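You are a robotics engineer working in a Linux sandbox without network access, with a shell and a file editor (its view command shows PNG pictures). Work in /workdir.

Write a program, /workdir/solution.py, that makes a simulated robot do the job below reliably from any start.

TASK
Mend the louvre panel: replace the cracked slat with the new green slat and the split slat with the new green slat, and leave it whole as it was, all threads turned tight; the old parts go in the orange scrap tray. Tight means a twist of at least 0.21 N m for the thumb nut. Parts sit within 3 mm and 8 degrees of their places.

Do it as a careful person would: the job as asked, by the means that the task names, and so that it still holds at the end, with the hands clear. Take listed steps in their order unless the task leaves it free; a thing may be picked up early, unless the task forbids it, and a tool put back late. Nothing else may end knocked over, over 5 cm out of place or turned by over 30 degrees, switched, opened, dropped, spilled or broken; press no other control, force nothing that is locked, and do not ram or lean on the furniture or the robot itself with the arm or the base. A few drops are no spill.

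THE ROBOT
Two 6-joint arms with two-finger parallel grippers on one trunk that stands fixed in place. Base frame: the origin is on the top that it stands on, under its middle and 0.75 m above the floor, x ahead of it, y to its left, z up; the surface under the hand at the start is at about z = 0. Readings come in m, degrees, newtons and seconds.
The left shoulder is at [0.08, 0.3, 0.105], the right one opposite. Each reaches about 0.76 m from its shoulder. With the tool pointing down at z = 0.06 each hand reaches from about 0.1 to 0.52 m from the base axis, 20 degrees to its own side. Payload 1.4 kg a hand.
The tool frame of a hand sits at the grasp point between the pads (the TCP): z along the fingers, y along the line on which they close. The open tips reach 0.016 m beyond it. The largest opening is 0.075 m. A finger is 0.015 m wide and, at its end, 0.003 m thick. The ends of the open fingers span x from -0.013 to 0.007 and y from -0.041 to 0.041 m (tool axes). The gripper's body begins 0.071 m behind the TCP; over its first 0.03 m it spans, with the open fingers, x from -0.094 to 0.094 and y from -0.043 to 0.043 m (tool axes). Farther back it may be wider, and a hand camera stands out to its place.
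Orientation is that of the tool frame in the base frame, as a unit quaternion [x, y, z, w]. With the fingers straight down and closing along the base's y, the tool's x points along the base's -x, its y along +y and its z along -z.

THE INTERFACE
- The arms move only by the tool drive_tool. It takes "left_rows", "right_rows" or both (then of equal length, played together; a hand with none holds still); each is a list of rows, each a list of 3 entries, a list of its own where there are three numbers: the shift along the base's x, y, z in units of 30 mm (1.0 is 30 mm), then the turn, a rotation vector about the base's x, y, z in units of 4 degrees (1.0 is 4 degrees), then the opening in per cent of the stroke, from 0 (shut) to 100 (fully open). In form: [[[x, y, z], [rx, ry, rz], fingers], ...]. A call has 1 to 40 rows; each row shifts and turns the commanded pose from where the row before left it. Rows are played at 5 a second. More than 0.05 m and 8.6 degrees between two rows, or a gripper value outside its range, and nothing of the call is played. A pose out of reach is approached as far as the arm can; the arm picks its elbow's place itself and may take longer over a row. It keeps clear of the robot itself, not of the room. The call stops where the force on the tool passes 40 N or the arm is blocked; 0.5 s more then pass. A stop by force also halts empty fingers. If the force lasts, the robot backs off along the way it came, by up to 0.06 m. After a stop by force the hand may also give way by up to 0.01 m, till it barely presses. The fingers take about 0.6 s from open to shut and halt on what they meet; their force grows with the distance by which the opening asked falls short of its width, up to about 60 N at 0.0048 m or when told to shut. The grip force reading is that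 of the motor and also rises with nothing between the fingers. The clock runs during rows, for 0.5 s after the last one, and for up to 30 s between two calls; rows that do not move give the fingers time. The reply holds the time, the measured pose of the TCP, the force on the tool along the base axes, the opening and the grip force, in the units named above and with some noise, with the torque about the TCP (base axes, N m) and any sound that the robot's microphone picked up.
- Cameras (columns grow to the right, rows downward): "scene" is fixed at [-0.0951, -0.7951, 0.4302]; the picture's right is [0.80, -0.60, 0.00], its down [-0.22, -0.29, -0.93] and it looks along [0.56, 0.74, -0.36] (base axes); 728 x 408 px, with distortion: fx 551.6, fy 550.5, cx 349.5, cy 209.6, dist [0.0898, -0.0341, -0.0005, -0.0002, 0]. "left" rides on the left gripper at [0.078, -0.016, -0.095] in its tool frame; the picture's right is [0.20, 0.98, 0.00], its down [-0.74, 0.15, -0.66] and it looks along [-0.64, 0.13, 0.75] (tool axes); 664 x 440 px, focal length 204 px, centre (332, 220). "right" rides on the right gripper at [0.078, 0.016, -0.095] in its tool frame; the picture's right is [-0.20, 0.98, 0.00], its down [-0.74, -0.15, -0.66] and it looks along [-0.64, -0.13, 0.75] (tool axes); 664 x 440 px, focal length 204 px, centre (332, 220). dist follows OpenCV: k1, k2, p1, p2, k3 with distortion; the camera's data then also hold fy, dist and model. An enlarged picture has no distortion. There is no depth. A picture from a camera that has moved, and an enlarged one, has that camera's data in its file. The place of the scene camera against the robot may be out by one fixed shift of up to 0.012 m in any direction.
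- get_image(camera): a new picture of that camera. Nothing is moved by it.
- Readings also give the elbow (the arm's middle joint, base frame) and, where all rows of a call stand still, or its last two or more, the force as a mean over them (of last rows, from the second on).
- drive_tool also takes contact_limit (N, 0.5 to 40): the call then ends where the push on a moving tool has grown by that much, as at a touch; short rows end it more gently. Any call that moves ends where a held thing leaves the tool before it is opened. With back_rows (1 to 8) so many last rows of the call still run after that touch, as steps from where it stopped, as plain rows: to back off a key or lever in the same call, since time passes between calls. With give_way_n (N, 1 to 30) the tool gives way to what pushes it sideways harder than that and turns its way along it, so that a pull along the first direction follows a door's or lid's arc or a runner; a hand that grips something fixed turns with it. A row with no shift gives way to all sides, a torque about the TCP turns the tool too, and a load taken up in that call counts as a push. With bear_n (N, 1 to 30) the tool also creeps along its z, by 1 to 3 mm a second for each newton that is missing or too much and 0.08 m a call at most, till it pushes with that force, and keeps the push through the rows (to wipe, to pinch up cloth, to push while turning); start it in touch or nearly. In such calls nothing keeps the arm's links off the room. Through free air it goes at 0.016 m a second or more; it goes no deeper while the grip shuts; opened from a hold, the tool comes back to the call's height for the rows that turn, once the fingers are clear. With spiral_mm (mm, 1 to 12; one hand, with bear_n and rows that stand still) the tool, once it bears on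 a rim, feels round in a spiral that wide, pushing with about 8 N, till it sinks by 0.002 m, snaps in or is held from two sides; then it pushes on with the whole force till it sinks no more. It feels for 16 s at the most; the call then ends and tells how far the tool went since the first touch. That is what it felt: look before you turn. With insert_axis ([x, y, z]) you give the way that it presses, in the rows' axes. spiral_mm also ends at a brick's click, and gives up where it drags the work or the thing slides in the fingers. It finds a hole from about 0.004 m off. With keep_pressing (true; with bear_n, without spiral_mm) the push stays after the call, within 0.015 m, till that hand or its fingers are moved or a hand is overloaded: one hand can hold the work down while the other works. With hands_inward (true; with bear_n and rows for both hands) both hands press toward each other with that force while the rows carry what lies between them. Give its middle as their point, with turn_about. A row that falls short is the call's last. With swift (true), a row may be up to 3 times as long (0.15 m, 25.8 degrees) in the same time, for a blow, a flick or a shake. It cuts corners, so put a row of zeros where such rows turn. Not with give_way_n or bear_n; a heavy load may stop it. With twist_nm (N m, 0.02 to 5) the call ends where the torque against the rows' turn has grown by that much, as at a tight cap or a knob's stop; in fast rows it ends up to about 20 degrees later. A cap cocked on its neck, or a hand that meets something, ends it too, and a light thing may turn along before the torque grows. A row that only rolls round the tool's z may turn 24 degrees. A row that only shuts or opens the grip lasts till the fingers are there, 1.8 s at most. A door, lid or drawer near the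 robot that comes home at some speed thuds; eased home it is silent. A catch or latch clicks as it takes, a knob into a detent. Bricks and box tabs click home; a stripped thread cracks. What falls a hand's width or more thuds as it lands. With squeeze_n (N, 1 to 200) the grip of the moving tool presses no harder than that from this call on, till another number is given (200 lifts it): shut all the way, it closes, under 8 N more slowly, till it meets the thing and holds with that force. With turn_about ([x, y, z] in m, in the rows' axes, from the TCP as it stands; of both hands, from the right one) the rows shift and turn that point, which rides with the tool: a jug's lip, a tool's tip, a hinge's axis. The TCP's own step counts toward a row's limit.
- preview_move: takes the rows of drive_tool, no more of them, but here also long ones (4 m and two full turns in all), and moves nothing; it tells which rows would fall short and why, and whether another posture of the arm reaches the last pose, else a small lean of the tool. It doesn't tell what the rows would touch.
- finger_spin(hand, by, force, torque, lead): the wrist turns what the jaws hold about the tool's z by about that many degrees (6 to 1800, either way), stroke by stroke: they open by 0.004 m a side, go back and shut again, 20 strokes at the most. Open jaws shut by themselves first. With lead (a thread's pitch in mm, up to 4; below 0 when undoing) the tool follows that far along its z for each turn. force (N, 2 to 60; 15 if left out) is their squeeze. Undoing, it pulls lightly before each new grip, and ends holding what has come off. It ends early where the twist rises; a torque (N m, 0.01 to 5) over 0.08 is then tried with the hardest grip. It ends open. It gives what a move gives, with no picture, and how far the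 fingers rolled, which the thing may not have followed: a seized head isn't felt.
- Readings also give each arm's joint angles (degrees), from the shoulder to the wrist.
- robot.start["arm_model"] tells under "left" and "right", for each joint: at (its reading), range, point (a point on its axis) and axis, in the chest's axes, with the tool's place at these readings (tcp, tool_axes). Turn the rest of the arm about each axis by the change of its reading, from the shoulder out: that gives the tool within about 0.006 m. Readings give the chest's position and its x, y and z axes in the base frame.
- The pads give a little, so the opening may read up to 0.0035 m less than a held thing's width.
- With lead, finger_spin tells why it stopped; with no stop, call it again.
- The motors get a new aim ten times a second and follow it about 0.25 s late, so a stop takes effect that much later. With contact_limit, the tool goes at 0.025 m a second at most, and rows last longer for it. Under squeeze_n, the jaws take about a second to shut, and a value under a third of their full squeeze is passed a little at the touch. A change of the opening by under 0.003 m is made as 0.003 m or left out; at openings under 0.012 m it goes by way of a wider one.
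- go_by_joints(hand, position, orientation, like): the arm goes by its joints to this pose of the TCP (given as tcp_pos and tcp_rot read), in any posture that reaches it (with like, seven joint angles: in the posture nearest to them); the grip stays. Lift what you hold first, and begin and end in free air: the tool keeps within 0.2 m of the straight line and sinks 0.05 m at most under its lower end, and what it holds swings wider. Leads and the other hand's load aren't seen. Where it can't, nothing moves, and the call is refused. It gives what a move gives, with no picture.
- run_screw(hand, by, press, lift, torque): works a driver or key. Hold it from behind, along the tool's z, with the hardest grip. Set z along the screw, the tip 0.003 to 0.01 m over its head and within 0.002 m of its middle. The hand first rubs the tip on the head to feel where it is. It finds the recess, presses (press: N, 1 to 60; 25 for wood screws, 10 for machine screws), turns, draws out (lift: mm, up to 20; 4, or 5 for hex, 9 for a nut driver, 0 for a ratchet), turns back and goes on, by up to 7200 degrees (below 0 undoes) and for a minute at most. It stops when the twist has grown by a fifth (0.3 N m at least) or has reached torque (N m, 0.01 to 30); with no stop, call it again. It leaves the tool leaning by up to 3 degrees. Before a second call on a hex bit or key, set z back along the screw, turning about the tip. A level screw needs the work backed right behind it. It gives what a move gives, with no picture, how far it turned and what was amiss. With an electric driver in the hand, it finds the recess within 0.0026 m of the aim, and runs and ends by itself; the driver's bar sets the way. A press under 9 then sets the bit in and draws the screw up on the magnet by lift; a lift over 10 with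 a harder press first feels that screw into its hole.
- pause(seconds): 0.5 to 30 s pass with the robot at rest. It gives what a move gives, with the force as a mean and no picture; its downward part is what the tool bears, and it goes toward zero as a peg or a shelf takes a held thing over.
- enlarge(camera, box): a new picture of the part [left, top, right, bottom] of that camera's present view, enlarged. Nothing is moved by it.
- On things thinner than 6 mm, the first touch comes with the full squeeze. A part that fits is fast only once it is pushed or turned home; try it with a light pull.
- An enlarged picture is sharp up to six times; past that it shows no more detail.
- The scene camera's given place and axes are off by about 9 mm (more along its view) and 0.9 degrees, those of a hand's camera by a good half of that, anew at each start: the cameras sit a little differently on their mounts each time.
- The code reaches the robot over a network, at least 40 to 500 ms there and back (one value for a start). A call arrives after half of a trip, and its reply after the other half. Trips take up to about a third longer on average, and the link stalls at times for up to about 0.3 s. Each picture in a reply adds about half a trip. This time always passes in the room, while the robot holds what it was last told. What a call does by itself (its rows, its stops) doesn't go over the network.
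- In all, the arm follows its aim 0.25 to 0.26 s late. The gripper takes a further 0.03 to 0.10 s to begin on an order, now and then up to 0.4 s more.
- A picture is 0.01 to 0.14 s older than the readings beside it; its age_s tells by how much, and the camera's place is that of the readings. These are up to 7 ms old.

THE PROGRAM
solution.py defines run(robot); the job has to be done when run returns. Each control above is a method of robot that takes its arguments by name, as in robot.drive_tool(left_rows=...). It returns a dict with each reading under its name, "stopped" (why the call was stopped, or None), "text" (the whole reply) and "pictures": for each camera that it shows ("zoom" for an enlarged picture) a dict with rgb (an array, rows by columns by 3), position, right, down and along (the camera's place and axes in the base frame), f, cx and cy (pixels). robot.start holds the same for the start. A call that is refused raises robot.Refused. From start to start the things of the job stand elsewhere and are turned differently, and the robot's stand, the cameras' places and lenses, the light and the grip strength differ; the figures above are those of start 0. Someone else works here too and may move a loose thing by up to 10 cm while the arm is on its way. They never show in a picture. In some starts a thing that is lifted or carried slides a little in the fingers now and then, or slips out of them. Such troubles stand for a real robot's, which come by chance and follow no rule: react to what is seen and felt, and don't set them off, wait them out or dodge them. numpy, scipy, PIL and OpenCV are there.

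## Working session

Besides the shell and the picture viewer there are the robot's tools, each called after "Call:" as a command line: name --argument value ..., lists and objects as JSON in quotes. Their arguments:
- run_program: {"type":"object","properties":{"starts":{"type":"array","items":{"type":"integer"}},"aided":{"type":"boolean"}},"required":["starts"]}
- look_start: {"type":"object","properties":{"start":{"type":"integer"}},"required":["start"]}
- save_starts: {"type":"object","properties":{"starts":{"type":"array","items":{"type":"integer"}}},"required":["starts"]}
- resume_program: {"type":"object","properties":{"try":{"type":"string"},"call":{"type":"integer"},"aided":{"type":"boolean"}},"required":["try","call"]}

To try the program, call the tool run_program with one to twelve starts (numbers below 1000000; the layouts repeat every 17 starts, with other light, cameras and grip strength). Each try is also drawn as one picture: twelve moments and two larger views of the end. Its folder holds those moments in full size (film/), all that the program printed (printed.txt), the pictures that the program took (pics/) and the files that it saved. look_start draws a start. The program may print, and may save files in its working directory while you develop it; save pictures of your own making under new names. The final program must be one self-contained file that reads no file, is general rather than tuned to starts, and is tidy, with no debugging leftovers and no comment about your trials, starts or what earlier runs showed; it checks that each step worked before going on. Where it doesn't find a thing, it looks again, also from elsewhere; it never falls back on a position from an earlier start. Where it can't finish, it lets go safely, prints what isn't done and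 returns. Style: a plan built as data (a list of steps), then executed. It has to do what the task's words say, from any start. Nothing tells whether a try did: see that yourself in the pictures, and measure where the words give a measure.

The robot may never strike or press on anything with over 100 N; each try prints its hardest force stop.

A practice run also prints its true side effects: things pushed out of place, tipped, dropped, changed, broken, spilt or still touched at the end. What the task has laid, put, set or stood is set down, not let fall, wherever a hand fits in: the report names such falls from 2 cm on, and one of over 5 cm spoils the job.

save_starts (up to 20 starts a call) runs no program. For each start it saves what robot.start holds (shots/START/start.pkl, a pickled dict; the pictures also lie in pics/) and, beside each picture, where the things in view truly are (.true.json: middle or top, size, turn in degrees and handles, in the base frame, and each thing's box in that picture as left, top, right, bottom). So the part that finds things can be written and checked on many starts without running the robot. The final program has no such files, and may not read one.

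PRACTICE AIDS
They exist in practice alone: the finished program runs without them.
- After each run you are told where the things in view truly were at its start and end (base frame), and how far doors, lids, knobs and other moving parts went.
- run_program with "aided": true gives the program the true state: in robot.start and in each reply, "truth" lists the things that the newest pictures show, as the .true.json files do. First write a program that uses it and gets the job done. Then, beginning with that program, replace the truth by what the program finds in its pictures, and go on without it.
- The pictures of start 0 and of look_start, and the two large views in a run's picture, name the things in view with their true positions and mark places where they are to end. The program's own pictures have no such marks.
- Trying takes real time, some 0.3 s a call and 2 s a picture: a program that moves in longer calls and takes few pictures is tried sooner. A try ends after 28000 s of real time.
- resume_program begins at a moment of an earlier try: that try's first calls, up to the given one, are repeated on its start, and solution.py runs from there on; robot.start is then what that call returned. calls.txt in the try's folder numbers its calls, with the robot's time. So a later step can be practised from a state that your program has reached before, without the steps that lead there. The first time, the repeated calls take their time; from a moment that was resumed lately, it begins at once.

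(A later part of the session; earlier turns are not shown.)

```bash
cd /workdir && sed -n 420,800p src/f_job.py; cat src/g_plan.py
```

```text
        goal = held @ inv(arm.in_hand)
        arm.travel(raised(goal, 0.014), within=3 * MM)
        arm.creep(raised(goal, -0.012), -UP, step=3 * MM)
        print("DEV set down", fmt6(gap(goal, arm.tool)), arm.force, arm.torque)
        arm.ease(-UP)
        self.room.pose[part] = shift(*(arm.tool - goal)[:2, 3]) @ pose
        self.let_go(arm, 0.04)

    def find_spot(self, footprint, wish, room, usable, count=30, yaws=(0,)):
        self.left.go_home()
        for dy in (0, -0.08, 0.08):
            self.room.survey(self.right, wish[0, 3] - 0.05, wish[1, 3] + dy)
            for spot in islice(self.room.free_spots(footprint, wish, room), count):
                for yaw in yaws:
                    if usable(spot @ turn(z=yaw)):
                        print("DEV spot", fmt(spot @ turn(z=yaw)))
                        return spot @ turn(z=yaw)
        raise Failed("there is no free place on the table")

    def spot_for(self, part):
        """A bare place where the right hand can lay a part; all slats share one that the left hand reaches too."""
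        kind, side = part
        key = kind if kind == "slat" else part
        if key not in self.spots:
            frame, tool = level(self.frame), GRIPS[kind].tool
            if kind == "slat":
                footprint, wish, room, tool = (0.09, 0.036), frame @ shift(-0.02, 0.2), 0.03, shift(0, 0.008, 0.0185) @ tool
                wish[1, 3] = max(wish[1, 3], 0.02)
            elif kind == "strip":
                footprint, wish, room = FOOTPRINTS[kind], flat(0.27, -0.42 + 0.035 * side), 0.02
            else:
                wish = frame @ shift(-0.155, 0.04) if side == NEAR else flat(0.46, -0.39, heading(frame))
                footprint, room = (0.02, 0.02), 0.025
            self.spots[key] = self.find_spot(footprint, wish, room, lambda spot: (kind != "slat" or spot[1, 3] > LEFT_REACH + 0.015)
                                             and self.right.reaches(spot @ tool) and self.right.reaches(raised(spot @ tool, 0.06)))
        return self.spots[key]

    def turning_spot(self, nut):
        """A bare place where the hand can lean to both sides, to turn a nut over by way of its rim."""
        def usable(spot):
            tools = [spot @ shift(z=0.014) @ turn(x=roll) @ flat(0, 0, 90, 0.012) @ DOWN for roll in both(MOST_LEAN)]
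            return all(self.right.has_room(tool, GRIPS["nut"].gap, obstacles, 0) for tool in tools)

        if ("turning", nut) not in self.spots:
            obstacles = self.room.scenery(nut)
            self.spots["turning", nut] = self.find_spot((0.02, 0.02), flat(0.18, 0.02), 0.01, usable, 300, (-90, -75, -105, 0, 20, -30))
        return self.spots["turning", nut]

    def put_away(self, arm):
        """Lay the held part on its spot on the table."""
        part = arm.held
        pose = self.spot_for(part) @ LOOKS[part[0]].pose
        if arm.grip is GRIPS[part[0]] and part[0] != "slat":
            if part[0] == "nut":
                self.carry_nut([self.nut_corner(part[1], pose), pose @ turn(z=90)])
            else:
                self.swing_strip()
            arm.travel(raised(pose @ arm.grip.tool, 0.02))
            self.inspect_hold(arm)
        self.lay_down(arm, pose)

    def put_in(self, seat, bias=shift()):
        """Get the held part into its seat and let it go there."""
        arm, part, way = self.right, self.right.held, WAYS[seat[0]]
        for aside in ASIDES:
            height = self.lower_into(seat, bias @ shift(*np.multiply(way.aside, aside) * MM))
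            if height < way.slack:
                arm.ease(-UP)
                self.let_go(arm, 0.04)
                return self.confirm_seat(part, seat)
            self.lift(arm, way.path[0][2, 3] + 0.01 - way.rests_at - height)
        raise Failed(f"a {seat[0]} does not go into its seat")

    def lower_into(self, seat, bias):
        """Lower the held part until it rests, feeling round where it catches; return how high over its seat that is."""
        arm, way = self.right, WAYS[seat[0]]

        def tool(place):
            return SEATS[seat] @ place @ bias @ inv(arm.in_hand)

        def height():
            print("DEV seat", fmt(inv(self.frame @ SEATS[seat]) @ arm.tool @ arm.in_hand), arm.force, arm.torque)
            return (inv(self.frame @ SEATS[seat]) @ arm.tool @ arm.in_hand)[2, 3] - way.rests_at

        if seat[0] == "slat":
            arm.travel(level(self.frame) @ shift(-0.03, 0.19, 0.08) @ inv(arm.in_hand), within=0.02)
            self.inspect_hold(arm)
        self.hover(tool(raised(way.path[0], 0.012)))
        self.inspect_hold(arm, over_frame=True)
        arm.move(self.frame @ tool(raised(way.path[0], 0.008)), within=2 * MM)
        self.room.sight(FRAME, [arm.look()])
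        for place in way.path:
            if arm.creep(self.frame @ tool(place), -UP):
                break
        bottom = self.frame @ tool(shift(z=way.rests_at - 0.006))
        arm.creep(bottom, -UP)
        for radius, yaw in way.feel:
            if not 2 * MM < height() < way.feel_below:
                break
            arm.wiggle(radius * MM, yaw)
            if arm.force[2] < 4:
                arm.creep(bottom, -UP, steer=False)
        return height()

    def confirm_seat(self, part, seat):
        """See that a part sits in its seat; where one view leaves a doubt, look from elsewhere."""
        arm, room, kind = self.right, self.room, part[0]
        for aside in (0, 0.02):
            if kind == "slat":
                room.pose.pop(part, None)
                room.seated.add(seat)
                self.hover(flat(0.065 - aside, SLAT_Y[seat[1]] + 0.02 + aside, 0, 0.1) @ DOWN, within=0.01)
                room.seated.remove(seat)
            else:
                arm.move(raised(arm.tool, aside))
                room.sight(FRAME, [arm.look()])
            room.pose[part] = raised(self.frame @ SEATS[seat], WAYS[kind].rests_at)
            view = arm.plain_view if kind == "strip" else arm.zoom(apply(room.pose[part], corners(SOLIDS[kind])))
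            pose, share = fit([view], SOLIDS[kind], room.pose[part], (2, 2, 1, 1, 0.5, 1), room.scenery(part))
            print("DEV confirm", part, fmt(inv(room.pose[part]) @ pose), "%.2f" % share)
            if share > (SURE if kind == "slat" else FAINT) and room.sits_in(seat, pose):
                room.pose[part] = pose
                return room.note_if_seated(part)
        self.look_for(part)
        if seat not in room.seated:
            raise Failed(f"a {kind} does not sit in its seat")

    # after trouble

    def back_off(self):
        """Note what has slipped, and draw empty hands out of wherever they are."""
        for arm in (self.right, self.left):
            self.room.pose.pop(arm.held or arm.lost, None)
            if arm.lost:
                self.room.astray[arm.lost], arm.lost = arm.tool @ arm.in_hand, None
            if not arm.held and arm.tool[2, 3] < CLEAR + 0.015:
                if arm.fingers == 0:
                    arm.set_fingers(arm.opening + 0.011)
                arm.pull(-0.04 * arm.tool[:3, 2])

    def take_stock(self):
        """Get back to empty hands and known places."""
        self.back_off()
        self.spots.clear()
        for arm in (self.right, self.left):
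            if arm.held:
                self.put_away(arm)
        if FRAME in self.room.pose:
            with suppress(Failed):
                self.hover(OVERVIEW, within=0.01)
        for part in list(self.room.astray):
            self.room.arm_for(self.room.astray[part]).set_fingers(STROKE)
            self.room.locate(part)

    def give_up(self):
        """Set down whatever is held, let go, and take the hands away."""
        for arm in (self.right, self.left):
            for action in (self.put_away, self.lower_and_open):
                with suppress(Failed, arm.robot.Refused):
                    if arm.held:
                        action(arm)
        with suppress(Failed, self.right.robot.Refused):
            self.back_off()
            self.clear_hands()

    def lower_and_open(self, arm):
        arm.creep(at_height(arm.tool, 0), -UP, step=5 * MM, steer=False)
        arm.ease(-UP)
        self.let_go(arm, 0.04)

    # nuts

    def over_stud(self, side, height, yaw):
        return self.frame @ SEATS["nut", side] @ flat(0, 0, yaw, TURNING_HEIGHT + height) @ DOWN

    def nut_height(self, side):
        return max(THREAD - self.half_turns_on[side] * PITCH / 2, 0)

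    def follow_frame(self, side):
        """The frame creeps while a nut is turned; tell whether it is still there, flat on the table."""
        screen = cylinder(side * STUD_X, 0, 0.016, (STRIP_TOP, 0.06), HAND).moved(self.frame)
        pose, share = fit([self.right.look()], self.room.solids(FRAME), level(self.frame), (5, 5, 3, 1, 1, 3),
                          [screen] + self.room.loads())
        if share > FAINT:
            self.room.pose[FRAME] = pose
        return share > FAINT / 3 and (pose @ SEATS["nut", side])[2, 3] < STRIP_TOP + 0.005

    def stroke_rows(self, side, height, yaws, home, count):
        """Go to the nut; return the rows that turn it, drawing the frame back toward home."""
        arm = self.right
        if not self.follow_frame(side):
            raise Failed("the frame has moved from under the hand")
        arm.move(self.over_stud(side, height, yaws[0]), within=1.5 * MM, pace=5 * MM)
        draw = (home - self.frame @ SEATS["nut", side])[:2, 3]
        draw = np.r_[draw * min(1, 2 * MM / (np.linalg.norm(draw) + 1e-9)), PITCH * (yaws[1] - yaws[0]) / 360]
        path = [shift(*(u * draw)) @ self.over_stud(side, height, yaws[0] + u * (yaws[1] - yaws[0]))
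                for u in np.linspace(0, 1, count + 1)]
        return arm.rows_through(path, 0)

    def turn_back(self, side, height, yaw):
        """Open the fingers and turn them round the nut."""
        arm = self.right
        path = [self.over_stud(side, height, a) for a in np.linspace(self.hand_yaw(), yaw, 9)]
        if arm.drive([arm.row(), *arm.rows_through(path, arm.fingers), arm.row()], swift=True)["stopped"]:
            raise Failed("the hand was stopped beside a nut")

    def hand_yaw(self):
        return (heading(inv(self.frame) @ self.right.tool @ inv(DOWN)) + 135) % 360 - 135

    def nut_corner(self, side, spot):
        """Nuts go along their strip and never across the louvres, where a fall would lose them."""
        y = np.clip((inv(self.frame) @ spot)[1, 3], -0.18, 0.18)
        return level(self.frame) @ flat(side * STUD_X, y, 90)

    def carry_nut(self, places):
        """Take the held nut over some places in turn, just higher than the studs."""
        arm = self.right
        self.inspect_hold(arm)
        height = STUD_TOP + NUT_CLEARANCE + arm.in_hand[2, 3]
        for goal in [arm.tool] + [place @ DOWN for place in places]:
            arm.move(at_height(goal, height), within=0.005, pace=0.015)

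    def unscrew(self, nut):
        """Turn a nut off its stud and lift it. The frame is held down through the nut while that is still tight."""
        arm, side, grip = self.right, nut[1], GRIPS["nut"]
        arm.set_fingers(grip.gap)
        self.hover(SEATS[nut] @ flat(0, 0, LOOSEN[0], 0.048) @ DOWN)
        home, shut = self.frame @ SEATS[nut], arm.row(fingers=0)
        while self.half_turns_on[side] > 0:
            height = self.nut_height(side)
            rows = self.stroke_rows(side, height, LOOSEN, home, 10)
            if self.half_turns_on[side] >= HALF_TURNS:
                rows.append(arm.bear_down(HOLD_DOWN))
            arm.drive([shut, *rows, shut], swift=True, **({"twist_nm": 0.15} if self.half_turns_on[side] <= 3 else {}))
            self.half_turns_on[side] -= 1
            self.turn_back(side, self.nut_height(side), LOOSEN[0] if self.half_turns_on[side] else 90)
        self.follow_frame(side)
        arm.move(self.over_stud(side, THREAD, 90), pace=5 * MM)
        loose = raised(self.frame @ SEATS[nut], THREAD)
        arm.move(loose @ grip.tool, within=MM, pace=5 * MM)
        self.close_on(arm, nut, loose, grip)
        arm.move(raised(arm.tool, 0.013), pace=4 * MM)
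        if not self.follow_frame(side):
            arm.move(loose @ grip.tool, pace=3 * MM)
            self.let_go(arm, 0.03)
            self.room.seated.add(nut)
            self.half_turns_on[side] = 3
            raise Failed("a nut is not yet off its thread")

    def put_on_nut(self, side):
        arm, nut = self.right, ("nut", side)
        if nut not in self.room.seated:
            self.fetch(nut)
            self.carry_nut([self.nut_corner(side, arm.tool), self.nut_corner(side, self.frame)])
            self.put_in(nut, shift(x=-0.4 * MM))

    def twist_home(self, side, height):
        """Turn the gripped nut on in small steps, holding the frame down through it; tell whether it has got tight."""
        arm, twists, tight = self.right, [], False
        release = arm.bear_down(HOLD_DOWN)
        while not tight and len(twists) < 24:
            yaw = self.hand_yaw()
            if yaw < TIGHTEN[1] - 5 or (len(twists) > 4 and np.mean(twists[-3:]) < 0.08):
                break
            arm.drive(arm.rows_through([self.over_stud(side, height, a) for a in (yaw, yaw - 2)], 0) + [arm.row(fingers=0)] * 3)
            print("DEV tighten %.1f" % self.hand_yaw(), arm.force, arm.torque, DEV["truth"] and arm.look() and truth("frame") or [], truth("nut"))
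            twists.append(arm.torque[2])
            tight = sum(twists[-2:]) / 2 > TIGHT or sum(twists[-8:]) / 8 > 0.82 * TIGHT
        arm.drive([release, arm.row(fingers=0)])
        return tight

    def tighten_nut(self, side):
        arm, nut = self.right, ("nut", side)
        arm.set_fingers(GRIPS["nut"].gap)
        self.hover(SEATS[nut] @ flat(0, 0, TIGHTEN[0], 0.055) @ DOWN)
        home, shut = self.frame @ SEATS[nut], arm.row(fingers=0)
        for _ in range(HALF_TURNS + 9):
            height = self.nut_height(side)
            stopped = arm.drive([shut, *self.stroke_rows(side, height, TIGHTEN, home, 30), shut], twist_nm=0.12)["stopped"]
            self.half_turns_on[side] += 1
            print("DEV stroke", self.half_turns_on[side], "%.1f" % self.hand_yaw(), arm.torque, truth("nut"))
            if stopped and self.twist_home(side, height):
                arm.set_fingers(GRIPS["nut"].gap)
                arm.pull(0.04 * UP)
                return
            self.turn_back(side, height, TIGHTEN[0])
        raise Failed("a nut does not get tight")

    # strips and slats

    def take_off(self, part):
        """Take a nut or a strip off the frame and lay it on the table."""
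        spot, room = self.spot_for(part), self.room
        if part in room.seated or distance(room.pose[part], spot, lever=0) > 0.03:
            self.fetch(part)
            self.put_away(self.right)

    def swing_strip(self):
        """A strip is turned a quarter round between the frame and its spot, where it has room to swing."""
        self.right.travel(flat(0.3, -0.27, 45, CLEAR) @ DOWN, within=0.02)

    def put_on_strip(self, side):
        strip = ("strip", side)
        if strip not in self.room.seated:
            self.fetch(strip)
            self.inspect_hold(self.right)
            self.swing_strip()
            self.put_in(strip, shift(y=-side * 0.4 * MM))

    def in_tray(self, slat):
        if slat not in self.room.pose:
            return False
        ends = apply(inv(level(self.room.pose[TRAY])) @ self.room.pose[slat], [(x, 0, 0) for x in both(0.08)])
        return (np.abs(ends) < (*FOOTPRINTS["tray"], 0.03)).all()

    def scrap_slat(self, k):
        """The right hand takes a damaged slat out and lays it down; the left one lays it in the tray."""
        arm, room, slat = self.left, self.room, self.damaged[k]
        if slat in room.seated:
            self.spots.pop("slat", None)
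            self.spot_for(slat)
        if not self.in_tray(slat) or self.choose_grip(arm, slat, ANY_GRIPS["slat"]):
            self.fetch_left(slat, ANY_GRIPS["slat"])
            room.find_tray()
            self.lay_down(arm, level(room.pose[TRAY]) @ shift(0, 0.03 - 0.06 * k, TRAY_FLOOR) @ LOOKS["slat"].pose)
            if not room.sight(slat, [arm.look()]):
                self.look_for(slat)
            if not self.in_tray(slat):
                raise Failed("an old slat is not in the tray")
        room.pose["slat", f"old {k}"] = room.pose.pop(slat)

    def put_in_slat(self, k):
        if self.damaged[k] not in self.room.seated:
            self.fetch(NEW_SLATS[k])
            self.put_in(self.damaged[k])

    def check_slats(self):
        """All slats have to sit in their notches before the strips go on."""
        for seat in [("slat", i) for i in range(len(SLAT_Y))]:
            if seat in self.room.seated:
                self.confirm_seat(seat, seat)
            else:
                self.fetch(seat)
                self.put_in(seat)

    def clear_hands(self):
        self.right.go_home()
        self.left.go_home()


PLAN = [
    ("calibrate the right arm", Job.calibrate_right),
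    ("find the damaged slats", Job.find_damage),
    ("calibrate the left arm", Job.calibrate_left),
    ("find the new slats and the tray", Job.find_supplies),
    ("take off the near nut", Job.take_off, ("nut", NEAR)),
    ("take off the far nut", Job.take_off, ("nut", FAR)),
    ("take off the near strip", Job.take_off, ("strip", NEAR)),
    ("take off the far strip", Job.take_off, ("strip", FAR)),
    ("lay the first damaged slat in the tray", Job.scrap_slat, 0),
    ("put in the first new slat", Job.put_in_slat, 0),
    ("lay the second damaged slat in the tray", Job.scrap_slat, 1),
    ("put in the second new slat", Job.put_in_slat, 1),
    ("check that all slats sit right", Job.check_slats),
    ("put on the far strip", Job.put_on_strip, FAR),
    ("put on the near strip", Job.put_on_strip, NEAR),
    ("put on the far nut", Job.put_on_nut, FAR),
    ("tighten the far nut", Job.tighten_nut, FAR),
    ("put on the near nut", Job.put_on_nut, NEAR),
    ("tighten the near nut", Job.tighten_nut, NEAR),
    ("take the hands away", Job.clear_hands),
]
ATTEMPTS = 8


def carry_out(job, robot, name, step, *arguments):
    """Do one step of the plan, again where it goes wrong; tell whether it got done."""
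    for attempt in range(ATTEMPTS):
        try:
            if attempt:
                job.take_stock()
            step(job, *arguments)
            return True
        except (Failed, robot.Refused) as trouble:
            print(f"While trying to {name}: {trouble}.")
    return False


def run(robot):
    job = Job(robot)
    for number, step in enumerate(PLAN):
        if not carry_out(job, robot, *step):
            job.give_up()
            print("Not done:", "; ".join(name for name, *_ in PLAN[number:]))
            return
    print("The panel is mended.")
```

```bash
cd /workdir && awk '/#50[0-9] /{p=1} p' runs/024_start72/out.txt | grep -v "stops so far" | head -90 | cut -c1-220
```

```text
(no output)
```

```bash
cd /workdir && cat src/e_room.py; cat dev/hooks.py dev/run.py | head -120
```

```text
# ---------------------------------------------------------------- finding things

NEAR, FAR = -1, 1
FRAME, TRAY, REST = ("frame", 0), ("tray", 0), ("rest", 0)
NEW_SLATS = [("slat", "new 0"), ("slat", "new 1")]
SLOTS = [shift(0, y, REST_Z) for y in both(0.031)]
SEATS = {**{("nut", s): shift(s * STUD_X, 0, STRIP_TOP) for s in both(1)},
         **{("strip", s): flat(s * STUD_X, 0, 90, RAIL_TOP) for s in both(1)},
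         **{("slat", i): shift(0, y, SLAT_Z) for i, y in enumerate(SLAT_Y)}}
SOLIDS = {"frame": frame_solids(), "tray": tray_solids(), "rest": rest_solids(),
          "nut": nut_solids(), "strip": strip_solids(), "slat": slat_solids()}
SEATED_SOLIDS = {**SOLIDS, "nut": plain_nut_solids()}
FOOTPRINTS = {"frame": (0.105, 0.15), "tray": (0.115, 0.075), "rest": (0.1, 0.065),
              "nut": (0.014, 0.014), "strip": (0.148, 0.0145), "slat": (0.086, 0.022)}

# How a thing shows from above: its colour, its pattern at some heights, and its pose over that pattern.
Look = namedtuple("Look", "tell patches heights yaws pose")
LOOKS = {
    "frame": Look(is_green, [(0.125, 0.17, -1), (0.105, 0.15, 1), (0.075, 0.124, 0)], [0.002, STRIP_TOP],
                  range(-60, 61, 4), shift()),
    "tray": Look(is_orange, [(0.135, 0.095, -1), (0.115, 0.075, 1)], [0.002, 0.03], range(-88, 91, 2), shift()),
    "strip": Look(is_green, [(0.165, 0.026, -1), (0.148, 0.0145, 1)], [0.008], range(-90, 90, 3), shift()),
    "nut": Look(is_brass, [(0.021, 0.021, -1), (0.016, 0.016, 0), (0.011, 0.011, 1)], [0.014], [0], shift()),
    "slat": Look(is_green, [(0.1, 0.034, -1), (0.086, 0.022, 0), (0.073, 0.02, 1)], [0.009], range(-88, 91, 4),
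                 shift(z=0.0075) @ turn(x=90 - SLAT_LEAN)),
    "racked slat": Look(is_green, [(0.1, 0.032, -1), (0.086, 0.022, 0), (0.073, 0.012, 1)], [REST_Z], range(-60, 61, 4),
                        shift(z=REST_Z)),
}

# How a loose part can lie: axes through its middle with z across its flat side, the turns about them that leave
# it the same, the attitudes that a fall leaves it in, the spread of a fall, and the tilt that still counts as flat.
Body = namedtuple("Body", "axes same attitudes spread flat")
BODIES = {
    "nut": Body(shift(z=0.0098), [turn(z=a + b) for a in (0, 90, 30, -30, 60, -60) for b in (0, 180)],
                [turn(), turn(x=180), turn(x=90), turn(x=-90), turn(y=90), turn(y=-90)], (18, 18, 18, 20, 20, 20), 18),
    "strip": Body(shift(z=0.005), [turn(), turn(x=180), turn(z=180), turn(y=180)],
                  [turn(), turn(), turn(x=90)], (25, 22, 18, 12, 6, 12), 4),
    "slat": Body(turn(x=SLAT_LEAN - 90), [turn(), turn(x=180)],
                 [turn(), turn(x=55), turn(x=-55)], (18, 18, 18, 20, 6, 12), 20),
}
SURE, LIKELY, FAINT = 0.55, 0.35, 0.15
CLEAR_OUTLINE = 0.018
CELL = 0.004
TABLE = np.dstack([*np.mgrid[0.06:0.5:CELL, -0.56:0.56:CELL], np.zeros((110, 280))])
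LOOKOUT, ELBOW_ROOM, ARM_FOOT = 0.19, 0.09, 0.045
LOOKS_ROUND = ((0, 0, 0.14), (-0.04, -0.07, 0.2), (0.04, 0.07, 0.2), (0, -0.16, 0.35), (0, 0.16, 0.35))


def settled(kind, pose):
    """The pose of a loose part, made flat if it is nearly so; a nut gets a level x axis."""
    body = BODIES[kind]
    T = pose @ body.axes
    if kind == "nut":
        across = np.cross(UP, T[:3, 2]) if body.flat < tilt(T) < 180 - body.flat else np.array([1.0, 0, 0])
        T = T @ turn(z=np.degrees(np.arctan2(across @ T[:3, 1], across @ T[:3, 0])))
    up = T[2, :3]
    nearest = np.sign(up) * (np.abs(up) == np.abs(up).max())
    if up @ nearest > np.cos(np.radians(body.flat)):
        T = T @ turn(*np.degrees(np.cross(nearest, up)))
    return T @ inv(body.axes)


def same_poses(kind, pose):
    body = BODIES[kind]
    return [pose @ body.axes @ T @ inv(body.axes) for T in body.same]


def overhead(arm, x, y, z):
    """The hand pointing down over a place, or over the nearest one where it and its load keep clear of the arm."""
    shoulder_x, shoulder_y = arm.pivots[0, :2]
    load = np.linalg.norm(apply(arm.in_hand, corners(SOLIDS[arm.held[0]])), axis=1).max() if arm.held else 0
    room = ELBOW_ROOM + max(load, 0.07)
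    nearest = max(0.17, shoulder_x + np.sqrt(max(room ** 2 - (y - shoulder_y) ** 2, 0)))
    poses = [flat(a, y, 0, z) @ DOWN for a in np.linspace(np.clip(x, nearest, 0.43), nearest, 8)]
    return next((pose for pose in poses if arm.reaches(pose)), poses[-1])


class Room:
    """What is known of the table: the poses of things, what sits in the frame, and where the top is bare."""

    def __init__(self, right, left):
        self.right, self.left = right, left
        self.pose = {}
        self.astray, self.last_found = {}, None
        self.seated = set(SEATS)
        self.bare = np.zeros(TABLE.shape[:2], bool)

    def solids(self, thing):
        parts = sorted(self.seated) if thing == FRAME else []
        return SOLIDS[thing[0]] + [solid for part in parts for solid in moved(SEATED_SOLIDS[part[0]], SEATS[part])]

    def loads(self, without=None):
        """What the hands hold; for a part that is held out to be taken, the hand that holds it."""
        solids = []
        for arm in (self.right, self.left):
            if arm.held in self.pose:
                solids += moved(hand_solids(arm.opening), arm.tool)
            elif arm.held not in (None, without):
                solids += moved(SOLIDS[arm.held[0]], arm.tool @ arm.in_hand)
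        return solids

    def scenery(self, without=None):
        return self.loads(without) + [solid for thing, pose in self.pose.items() if thing != without
                                      for solid in moved(self.solids(thing), pose)]

    def survey(self, arm, x, y, height=LOOKOUT):
        """Look down on a place from high up, and note where the table is bare."""
        arm.travel(overhead(arm, min(x - 0.08, 0.3), y, height), within=0.02)
        view = arm.look()
        colours, seen = view.colours(TABLE, self.scenery())
        self.bare[seen] = is_bare(colours[seen])
        return view

    def candidates(self, view, thing, look, around, reach, count=4):
        """Poses [(share, pose)] at which a thing may be seen, the best fitting first."""
        known = [pose[:2, 3] for other, pose in self.pose.items() if other != thing and other[0] == thing[0]]
        fits = []
        for score, place in search(view, look, around, reach, self.loads(), count):
            if score > 0.3 and all(np.linalg.norm(place[:2, 3] - other) > 0.02 for other in known):
                spread = (12, 12, 12, 5, 5, 5) if thing == FRAME else (8, 8, 4, 12 if thing[0] == "slat" else 2, 2, 4)
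                pose, share = fit([view], self.solids(thing), place @ look.pose, spread, self.scenery(thing), (12, 8, 4, 3, 1.5))
                fits.append((share, pose))
                if share > SURE:
                    break
        return sorted(fits, key=lambda found: -found[0])

    def find(self, arm, thing, around, look):
        """Look for a thing from above, first around a place and then from elsewhere."""
        self.pose.pop(thing, None)
        for dx, dy, reach in LOOKS_ROUND:
            view = self.survey(arm, around[0] + dx, around[1] + dy)
            for share, pose in self.candidates(view, thing, look, around, reach)[:1]:
                if share > LIKELY:
                    self.pose[thing] = pose
                    return
        raise Failed(f"a {thing[0]} is not to be seen")

    def find_tray(self):
        """The tray is told by its colour, and from beside it, where a held slat does not hide it."""
        around = self.pose.get(TRAY, flat(0.3, 0.36))[:2, 3]
        for dx, dy, reach in LOOKS_ROUND * 2:
            view = self.survey(self.left, around[0] + dx + 0.03, max(around[1] + dy - 0.18, 0), 0.14)
            score, pose = search(view, LOOKS["tray"], around, reach, self.loads(), 1)[0]
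            print("DEV tray %.2f" % score, fmt(pose))
            if score > 0.4:
                if np.linalg.norm(pose[:2, 3] - around) < 0.03:
                    self.pose[TRAY] = pose
                    return
                around = pose[:2, 3]
        raise Failed("the tray is not to be seen")

    def find_rest(self, around):
        """Find the new slats that are still on the rest, and the rest under them."""
        racked = [slat for slat in NEW_SLATS if REST not in self.pose or slat in self.pose]
        for thing in racked + [REST]:
            self.pose.pop(thing, None)
        for slat in racked:
            self.find(self.left, slat, around, LOOKS["racked slat"])
        for slat, pose in zip(racked, sorted((self.pose[slat] for slat in racked), key=lambda pose: pose[1, 3])):
            self.pose[slat], self.pose[REST] = pose, level(pose @ inv(SLOTS[NEW_SLATS.index(slat)]))

    def sight(self, thing, views, enough=FAINT):
        """Bring a thing's pose up to date from close by; False if it is not where it was."""
        kind, before, others = thing[0], self.pose[thing], self.scenery(thing)
        spread = (5, 5, 3, 1, 1, 3)
        if kind == "slat":
            spread = (5, 5, 3, 4, 2, 3)
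        elif kind in BODIES:
            before = settled(kind, before)
        else:
            before = level(before)
        pose, share = fit(views, self.solids(thing), before, spread, others)
        if share < SURE and kind in BODIES:
            sought, sought_share, outline = seek(views, SOLIDS[kind], LOOKS[kind].tell, [before], (8, 8, 6, 5, 3, 3), others)
            if kind == "nut" and outline > CLEAR_OUTLINE and share < enough:
                sought_share = 1.0
            pose, share = max((pose, share), (sought, sought_share), key=lambda found: found[1])
        seen = share > SURE or (share > enough and distance(before, pose, lever=FOOTPRINTS[kind][0]) < 5 * MM)
        if seen:
            self.pose[thing] = pose
        return seen

    def arm_for(self, pose):
        return self.right if pose[1, 3] < 0.08 else self.left

    def places_to_search(self, kind, last):
        """Where a part was last, and then wherever its colour shows."""
        yield level(last)
        x, y = last[:2, 3]
        for dx, dy, reach in LOOKS_ROUND:
            view = self.survey(self.arm_for(shift(x, y + dy)), x + dx, y + dy)
            for score, place in search(view, LOOKS[kind], (x, y), reach, self.scenery(), 2):
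                if score > 0.25:
                    yield place

    def views_round(self, kind, place):
        """Three enlarged views of a place, with the things under it brought up to date."""
        arm, (x, y) = self.arm_for(place), place[:2, 3]
        half = np.add(FOOTPRINTS[kind], 0.045)
        window, wide, close = apply(place, [(a, b, 0.02) for a in both(half[0]) for b in both(half[1])]), [], []
        for dx, dy in ((-0.06, 0), (0, -0.05), (0, 0.05)):
            arm.travel(overhead(arm, x + dx, y + dy, 0.115), within=0.01)
            wide.append(arm.look())
            close.append(arm.zoom(window))
        for thing in (FRAME, REST, TRAY):
            if np.linalg.norm(self.pose[thing][:2, 3] - (x, y)) < 0.25:
                pose, share = fit(wide, self.solids(thing), level(self.pose[thing]), (5, 5, 3, 1, 1, 3), self.scenery(thing))
                if share > FAINT:
                    self.pose[thing] = pose
        return close

    def locate(self, part):
        """Find a part that has gone astray, however it lies."""
        kind, body = part[0], BODIES[part[0]]
        solids = moved(SOLIDS[kind], inv(body.axes))
        found = []
        for place in self.places_to_search(kind, self.astray[part]):
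            views = self.views_round(kind, place)
            guesses = [raised(place, 0.022) @ attitude for attitude in body.attitudes]
            pose, share, outline = seek(views, solids, LOOKS[kind].tell, guesses, body.spread, self.scenery())
            rests = overlap(apply(raised(pose, -0.007), edge_points(solids, 0.003)[0]), self.scenery()) > 0
            plain = outline > CLEAR_OUTLINE and (share > FAINT or kind == "nut")
            if plain or (rests and outline * share > 0.003):
                found.append((outline, pose))
            if plain or len(found) > 1:
                break
        if not found:
            raise Failed(f"a {kind} is not to be seen")
        del self.astray[part]
        self.last_found = part
        self.pose[part] = min(same_poses(kind, max(found, key=lambda entry: entry[0])[1] @ inv(body.axes)), key=tilt)
        self.note_if_seated(part)

    def sits_in(self, seat, pose):
        kind = seat[0]
        offs = [to_twist(inv(self.pose[FRAME] @ SEATS[seat]) @ T) for T in same_poses(kind, pose)]
        if kind == "nut":
            return np.linalg.norm(offs[0][:2]) < 3 * MM and offs[0][2] < 0.011 and tilt(pose) < 15
        ends = FOOTPRINTS[kind][0]
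        slack = 2.5 * MM
        return any((np.abs(off) < (3.5 * MM, slack, slack, 0.15, slack / ends, slack / ends)).all() for off in offs)

    def note_if_seated(self, part):
        for seat in set(SEATS) - self.seated:
            if seat[0] == part[0] and self.sits_in(seat, self.pose[part]):
                self.seated.add(seat)
                del self.pose[part]
                return

    def free_spots(self, footprint, wish, room):
        """Level poses at which a footprint has bare table around it, those with room and near a wished one first."""
        free = self.bare & (TABLE[..., 0] > self.right.pivots[0, 0] + ARM_FOOT)
        for thing, pose in self.pose.items():
            free &= (np.abs(apply(inv(level(pose)), TABLE)[..., :2]) > FOOTPRINTS[thing[0]]).any(-1)
        clearance = cv2.distanceTransform(np.uint8(free), cv2.DIST_L2, 5) * CELL
        radius = int(np.hypot(*footprint) / CELL) + 1
        cells = np.dstack([*np.mgrid[-radius:radius + 1, -radius:radius + 1] * CELL, np.zeros((2 * radius + 1,) * 2)])
        away = np.linalg.norm(TABLE[..., :2] - wish[:2, 3], axis=-1)
        yaws, scores = heading(wish) + np.array([0, -8, 8, -16, 16]), []
        for yaw in yaws:
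            covered = (np.abs(apply(turn(z=-yaw), cells)[..., :2]) <= footprint).all(-1)
            least = cv2.erode(clearance, np.uint8(covered), borderValue=0)
            scores.append(np.where(least > 0, np.minimum(least, room) - 0.08 * away - 1e-4 * abs(yaw - yaws[0]), -1))
        scores = np.array(scores)
        while scores.max() > -1:
            k, i, j = np.unravel_index(scores.argmax(), scores.shape)
            yield flat(*TABLE[i, j, :2], yaws[k])
            scores[:, np.linalg.norm(TABLE - TABLE[i, j], axis=-1) < 0.015] = -1
import pickle, time
np.set_printoptions(precision=4,suppress=True,linewidth=170)
DEV={'n':0,'truth':None,'calls':0}
LOG=open('log.txt','w'); OUT=open('out.txt','w'); _print=print
def print(*a): _print(*a,file=OUT,flush=True)
class Spy:
    def __init__(s,robot):
        s._r=robot; s.start=dict(robot.start); s.start['pictures']={**{k:dict(position=[0,0,0],right=[1,0,0],down=[0,1,0],along=[0,0,1]) for k in('left','right')},**s.start.get('pictures',{})}; DEV['last']=s.start; DEV['clock']=s.start['clock']; s.Refused=robot.Refused; DEV['truth']=robot.start.get('truth')
    def __getattr__(s,k):
        f=getattr(s._r,k)
        def g(**a):
            r=f(**a); DEV['calls']+=1
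            if r.get('truth'): DEV['truth']=r['truth']
            if 'clock' in r: DEV['clock']=r['clock']
            skip=('left_','right_','clock','chest','taken','right joints','left joints')
            ls=[l for l in r['text'].split('\n') if not l.startswith(skip) and 'f, cx and cy' not in l and l.strip()]
            ls=[l.replace('the force on the tool changed by as much as was asked; the commanded pose now lies on the row\'s line, as far along as the tool got','TOUCH') for l in ls]
            if k=='drive_tool':
                sd='right' if 'right_rows' in a else 'left'
                LOG.write('#%d t=%.1f %s n=%d %s pos %s F %s T %s open %.1f grip %.0f %s\n'%(DEV['calls'],r['clock'],sd,len(a[sd+'_rows']),{x:y for x,y in a.items() if 'rows' not in x},np.round(np.array(r[sd+'_tcp_pos'])*1000,1),r[sd+'_ft_force'],r[sd+'_torque'],r[sd+'_opening']*1000,r[sd+'_grasp_force'],' | '.join(ls))); LOG.flush()
            if ls: print('   #%d %s %s'%(DEV['calls'],k,' | '.join(ls)[:500]))
            if k in('get_image','enlarge'): DEV['rgb']=list(r['pictures'].values())[0]['rgb']
            DEV['last']=r
            return r
        return g
_vinit=View.__init__
def _vi(self,picture,arm):
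    _vinit(self,picture,arm); self.n=DEV['calls']; self.truth=DEV['truth']
    d=dict(png=cv2.imencode('.png',np.asarray(picture['rgb'])[...,::-1])[1].tobytes(),pic={k:v for k,v in picture.items() if k!='rgb'},side=arm.side,joints=arm.joints,opening=arm.opening,errors=arm.errors,mount=arm.mount,given=arm.given_mount,base=arm.base,truth=DEV['truth'],held=arm.held,in_hand=arm.in_hand,pose=dict(DEV['job'].room.pose),seated=set(DEV['job'].room.seated))
    d['astray']=dict(DEV['job'].room.astray); pickle.dump(d,open('v%04d.pkl'%self.n,'wb'))
View.__init__=_vi
def fmt(T):
    t=to_twist(T); return '[%.1f %.1f %.1f | %.2f %.2f %.2f]'%(*(t[:3]*1000),*np.degrees(t[3:]))
def fmt6(t): return '[%.1f %.1f %.1f | %.2f %.2f %.2f]'%(*(t[:3]*1000),*np.degrees(t[3:]))
def truth(name):
    return [(t['centre'],t['yaw'],t['tilt']) for t in (DEV['truth'] or []) if name in t['name'] and 'centre' in t]
def overlay(view,solids,pose,others=(),sc=2):
    im=cv2.resize(np.uint8(view.image),None,fx=sc,fy=sc,interpolation=cv2.INTER_CUBIC)
    _,px,_,g=model_edges(view,solids,others,pose)
    for (u,v),s in zip(px*sc,g): cv2.circle(im,(int(u),int(v)),1,(255,255,255) if s else (255,0,255),-1)
    return im
_fit=fit
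def fit(views,solids,guess,spread,others=(),*a,**k):
    pose,share=_fit(views,solids,guess,spread,others,*a,**k)
    if DEV.get('quiet'): return pose,share
    print('   fit',[v.n for v in views],len(solids),fmt(pose),'moved',fmt(inv(guess)@pose),'%.2f'%share)
    for v in views:
        DEV['n']+=1
        cv2.imwrite('f%04d_%03d.jpg'%(v.n,DEV['n']),overlay(v,solids,pose,others)[...,::-1],[1,85])
    return pose,share
_seek=seek
def seek(views,solids,tell,guesses,spread,others):
    DEV['quiet']=True; pose,share,sup=_seek(views,solids,tell,guesses,spread,others); DEV['quiet']=False
    pickle.dump(([v.n for v in views],[s.__dict__ for s in solids],tell.__name__,guesses,spread,[s.__dict__ for s in others],pose),open('s%04d.pkl'%views[-1].n,'wb'))
    for v in views:
        DEV['n']+=1
        cv2.imwrite('f%04d_%03d_seek.jpg'%(v.n,DEV['n']),overlay(v,solids,pose,others)[...,::-1],[1,85])
    return pose,share,sup
import base64,traceback
KEEP=('errors','mount','given_mount','fingers','base')
def _dump(job,k):
    st={'step':k,'job':{n:v for n,v in job.__dict__.items() if n not in('right','left','room','obstacles')},'room':{n:v for n,v in job.room.__dict__.items() if n not in('right','left')},
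        'arms':{s:{n:v for n,v in getattr(job,s).__dict__.items() if n in KEEP} for s in('right','left')}}
    pickle.dump(st,open('state_%04d.pkl'%DEV['calls'],'wb'))
def _trace(cls,*names):
    for n in names:
        def w(self,*a,_f=getattr(cls,n),_n=n,**k):
            print('>',_n,*[x.side if isinstance(x,Arm) else x for x in a if isinstance(x,(Arm,str)) or isinstance(x,tuple) and isinstance(x[0],str)],'#%d'%DEV['calls'])
            r=_f(self,*a,**k)
            if _n=='choose_grip': print('  grip',r and (fmt(r[0].tool@DOWN),r[0].gap,r[1]),'part',fmt(self.room.pose[a[1]]))
            if _n=='locate': print('  located',a[0],a[0] in self.pose and fmt(self.pose[a[0]]),'in frame',a[0] in self.pose and fmt(inv(self.pose[FRAME])@self.pose[a[0]]),truth(a[0][0])[:0])
            return r
        setattr(cls,n,w)
_trace(Job,'choose_grip','pick_up','look_for','take_out','shift_fallen','push_clear','put_away','put_in','lay_down','unscrew'); _trace(Room,'locate','find')
def run(robot):
    robot=Spy(robot); job=Job(robot); first=0; t0=time.time(); DEV['job']=job
    if RESUME:
        DEV['calls']=RESUME[0]; st=pickle.loads(base64.b64decode(RESUME[1])); first=st['step']; job.__dict__.update(st['job']); job.room.__dict__.update(st['room'])
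        for s in st['arms']: getattr(job,s).__dict__.update(st['arms'][s])
    for k,(name,step,*args) in list(enumerate(PLAN))[first:LAST]:
        _dump(job,k); DEV['step']=k; print('=== step %d %s: call %d, clock %.0f, real %.0f'%(k,name,DEV['calls'],DEV['clock'],time.time()-t0))
        for attempt in range(ATTEMPTS):
            try:
                if attempt or job.room.astray: job.take_stock(); _dump(job,k)
                step(job,*args); break
            except (Failed,robot.Refused) as e:
                print('TROUBLE',e,'#%d'%DEV['calls']); _print(k,str(e)[:60],DEV['calls'])
        else:
            print('FAILED'); _print('FAILED',name); job.give_up(); return
    _dump(job,k+1); print('=== end: call %d, clock %.0f, real %.0f'%(DEV['calls'],DEV['clock'],time.time()-t0))
    print({k:fmt(v) for k,v in job.room.pose.items()})
```

```bash
cd /workdir && grep -v "stops so far" runs/024_start72/out.txt | awk '/=== step 10/{p=1} p' | grep -v "   fit" | head -100 | cut -c1-200
```

```text
=== step 10 lay the second damaged slat in the tray: call 442, clock 627, real 1546
DEV spot [328.0 48.0 0.0 | 0.00 0.00 -0.81]
> take_out ('slat', 1) #444
DEV gripped [-0.5 0.3 -0.6 | -0.19 -0.08 0.01] 0.005
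> put_away right #458
> lay_down right #458
DEV set down [1.3 1.6 5.2 | 0.53 -0.39 0.22] [ 0.5 -1.3  1.9] [ 0.07 -0.15  0.  ]
> choose_grip left ('slat', 1) #472
  grip ('[0.0 7.3 6.1 | -50.00 -0.00 0.00]', 0.06, 0) part [329.3 49.6 7.5 | 50.00 -0.35 -0.76]
> pick_up left ('slat', 1) #472
> choose_grip left ('slat', 1) #472
  grip ('[0.0 7.3 6.1 | -50.00 -0.00 0.00]', 0.06, 0) part [329.3 49.6 7.5 | 50.00 -0.35 -0.76]
DEV seek [478, 481] [('0.080 0.65', '[325.3 62.9 5.7 | 34.55 -1.53 -3.93]'), ('0.000 0.00', '[329.3 49.6 7.5 | 50.00 -0.35 -0.76]')]
> choose_grip left ('slat', 1) #481
  grip ('[0.0 7.3 6.1 | -50.00 -0.00 0.00]', 0.06, 0) part [325.3 62.9 5.7 | 34.55 -1.53 -3.93]
DEV gripped [-0.0 0.1 -0.6 | 0.07 -0.11 0.14] 0.043
DEV tray 0.55 [328.4 376.6 0.0 | 0.00 0.00 0.00]
> lay_down left #501
DROPPED ('slat', 1) [283.1 216.6 126.6 | 49.97 -0.47 0.22] in frame [-63.9 389.1 130.2 | 50.45 -0.60 0.99] #502
TROUBLE a slat slipped out of the fingers #503
> locate ('slat', 1) #507
DEV seek [511, 514, 517] [('0.058 0.47', '[276.5 267.9 6.5 | -11.28 -1.38 -0.42]'), ('0.056 0.53', '[276.5 268.0 6.3 | -11.22 -1.16 -0.31]'), ('0.055 0.48', '[276.5 268.0 6.3 | -11.13 -1.21 -0.34]')]
  located ('slat', 1) [276.5 267.9 6.5 | 38.71 -1.45 0.21] in frame [-73.8 440.4 6.1 | 38.64 -1.26 0.93] []
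> choose_grip left ('slat', 1) #517
  grip ('[0.0 7.3 6.1 | -50.00 -0.00 0.00]', 0.06, 0) part [276.5 267.9 6.5 | 38.71 -1.45 0.21]
> pick_up left ('slat', 1) #517
> choose_grip left ('slat', 1) #517
  grip ('[0.0 7.3 6.1 | -50.00 -0.00 0.00]', 0.06, 0) part [276.5 267.9 6.5 | 38.71 -1.45 0.21]
> push_clear ('slat', 1) #533
DEV push [-1.    -0.009  0.   ] [363.8 269.3 18.2 | 14.17 -14.05 -88.68] [-1.9 0.1 14.2 | -0.17 -0.75 0.10]
> look_for ('slat', 1) #546
> locate ('slat', 1) #546
DEV seek [550, 553, 556] [('0.072 0.63', '[255.3 269.2 5.3 | -13.66 -1.18 1.30]'), ('0.070 0.49', '[255.0 269.2 5.5 | -13.70 -1.28 1.31]'), ('0.069 0.49', '[255.0 269.2 5.4 | -13.73 -1.24 1.32]')]
  located ('slat', 1) [255.3 269.2 5.3 | 36.33 -0.53 1.70] in frame [-95.0 441.5 4.9 | 36.26 -0.36 2.43] []
> choose_grip left ('slat', 1) #556
  grip ('[0.0 7.3 6.1 | -50.00 -0.00 0.00]', 0.06, 0) part [255.3 269.2 5.3 | 36.33 -0.53 1.70]
> pick_up left ('slat', 1) #556
> choose_grip left ('slat', 1) #556
  grip ('[0.0 7.3 6.1 | -50.00 -0.00 0.00]', 0.06, 0) part [255.3 269.2 5.3 | 36.33 -0.53 1.70]
DEV seek [560, 562] [('0.048 0.56', '[255.4 268.4 6.8 | 35.82 -0.60 1.43]'), ('0.046 0.52', '[255.3 268.4 7.1 | 35.09 -0.25 1.36]'), ('0.000 0.00', '[255.3 269.2 5.3 | 36.33 -0.53 1.70]')]
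DEV seek [560, 564] [('0.049 0.48', '[255.4 267.0 7.6 | 38.72 -0.31 1.03]'), ('0.044 0.53', '[255.8 267.0 5.5 | 44.61 -1.15 1.27]'), ('0.000 0.00', '[255.4 268.4 6.8 | 35.82 -0.60 1.43]')]
> push_clear ('slat', 1) #570
DEV push [-0.9999 -0.0148  0.    ] [342.6 268.3 18.2 | 14.20 -13.99 -88.35] [1.0 -0.8 0.4 | 0.12 -0.18 0.06]
> look_for ('slat', 1) #586
> locate ('slat', 1) #586
DEV seek [590, 593, 596] [('0.103 0.86', '[207.2 267.0 5.9 | -12.79 -1.26 -1.15]'), ('0.102 0.87', '[207.2 267.0 5.9 | -13.19 -1.18 -1.13]'), ('0.102 0.85', '[207.2 267.0 5.9 | -13.19 -1.18 -1.13]')]
  located ('slat', 1) [207.2 267.0 5.9 | 37.21 -1.65 -0.52] in frame [-143.1 438.6 5.4 | 37.14 -1.48 0.21] []
> choose_grip left ('slat', 1) #596
  grip ('[30.0 7.3 6.1 | -50.00 -0.00 0.00]', 0.06, 0) part [207.2 267.0 5.9 | 37.21 -1.65 -0.52]
> pick_up left ('slat', 1) #596
> choose_grip left ('slat', 1) #596
  grip ('[30.0 7.3 6.1 | -50.00 -0.00 0.00]', 0.06, 0) part [207.2 267.0 5.9 | 37.21 -1.65 -0.52]
> push_clear ('slat', 1) #610
DEV push [-0.9998  0.0196  0.    ] [295.0 264.1 18.2 | -14.23 -13.95 88.08] [-0.9 -0.6 13.9 | -0.11 -0.94 -0.19]
> look_for ('slat', 1) #623
> locate ('slat', 1) #623
DEV seek [627, 630, 633] [('0.111 0.68', '[191.3 266.9 5.8 | -13.79 -0.13 -1.33]'), ('0.107 0.76', '[192.0 266.9 5.8 | -14.13 0.41 -1.22]'), ('0.106 0.77', '[192.0 266.9 5.9 | -14.22 0.42 -1.22]')]
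  located ('slat', 1) [191.3 266.9 5.8 | 36.20 -0.69 -1.17] in frame [-159.0 438.3 5.3 | 36.13 -0.53 -0.44] []
> choose_grip left ('slat', 1) #633
  grip None part [191.3 266.9 5.8 | 36.20 -0.69 -1.17]
> shift_fallen ('slat', 1) #633
> choose_grip right ('slat', 1) #633
  grip None part [191.3 266.9 5.8 | 36.20 -0.69 -1.17]
> choose_grip left ('slat', 1) #633
  grip None part [191.3 266.9 5.8 | 36.20 -0.69 -1.17]
> push_clear ('slat', 1) #633
DEV push [-0.9997  0.0228  0.    ] [278.4 264.9 18.2 | -14.24 -13.92 87.90] [-1.2 -0.3 13.9 | -0.29 -0.89 -0.20]
> look_for ('slat', 1) #645
> locate ('slat', 1) #645
DEV seek [648, 651, 654] [('0.111 0.69', '[192.0 266.7 4.5 | -12.55 -0.31 -1.85]'), ('0.111 0.69', '[192.0 266.8 4.5 | -12.51 -0.32 -1.85]'), ('0.111 0.70', '[192.0 266.7 4.5 | -12.24 -0.35 -1.85]')]
  located ('slat', 1) [192.0 266.7 4.5 | 37.44 -1.08 -1.57] in frame [-158.2 438.2 4.0 | 37.37 -0.91 -0.84] []
> choose_grip left ('slat', 1) #654
  grip None part [192.0 266.7 4.5 | 37.44 -1.08 -1.57]
> shift_fallen ('slat', 1) #654
> choose_grip right ('slat', 1) #654
  grip None part [192.0 266.7 4.5 | 37.44 -1.08 -1.57]
> choose_grip left ('slat', 1) #654
  grip None part [192.0 266.7 4.5 | 37.44 -1.08 -1.57]
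> push_clear ('slat', 1) #654
DEV push [-0.9995  0.0314  0.    ] [279.2 264.0 18.2 | -14.29 -13.84 87.41] [-1.8 -0.7 14.3 | -0.39 -0.55 -0.13]
> look_for ('slat', 1) #666
> locate ('slat', 1) #666
DEV seek [670, 673, 676] [('0.106 0.79', '[182.2 270.3 5.7 | -12.79 -0.21 -4.31]'), ('0.106 0.79', '[182.2 270.3 5.4 | -11.44 -0.46 -4.37]'), ('0.106 0.79', '[182.2 270.3 5.6 | -12.47 -0.30 -4.33]')]
  located ('slat', 1) [182.2 270.3 5.7 | 37.19 -2.04 -3.88] in frame [-168.1 441.6 5.2 | 37.12 -1.87 -3.15] []
> choose_grip left ('slat', 1) #676
  grip None part [182.2 270.3 5.7 | 37.19 -2.04 -3.88]
> shift_fallen ('slat', 1) #676
> choose_grip right ('slat', 1) #676
  grip None part [182.2 270.3 5.7 | 37.19 -2.04 -3.88]
> choose_grip left ('slat', 1) #676
  grip None part [182.2 270.3 5.7 | 37.19 -2.04 -3.88]
> push_clear ('slat', 1) #676
DEV push [-0.9973  0.0741  0.    ] [269.2 263.9 18.2 | -14.50 -13.46 84.99] [4.8 -0.0 1.9 | -0.20 -0.89 0.30]
> look_for ('slat', 1) #691
> locate ('slat', 1) #691
TROUBLE the left arm met something on its way #692
> locate ('slat', 1) #696
DEV seek [700, 703, 706] [('0.098 0.91', '[188.0 265.6 5.5 | -13.35 -0.88 3.20]'), ('0.098 0.91', '[188.0 265.6 5.6 | -13.72 -0.87 3.20]'), ('0.096 0.91', '[188.0 265.6 5.6 | -13.77 -0.88 3.20]')]
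  located ('slat', 1) [188.0 265.6 5.5 | 36.64 0.56 3.32] in frame [-162.2 436.7 5.0 | 36.55 0.74 4.03] []
> choose_grip left ('slat', 1) #706
```

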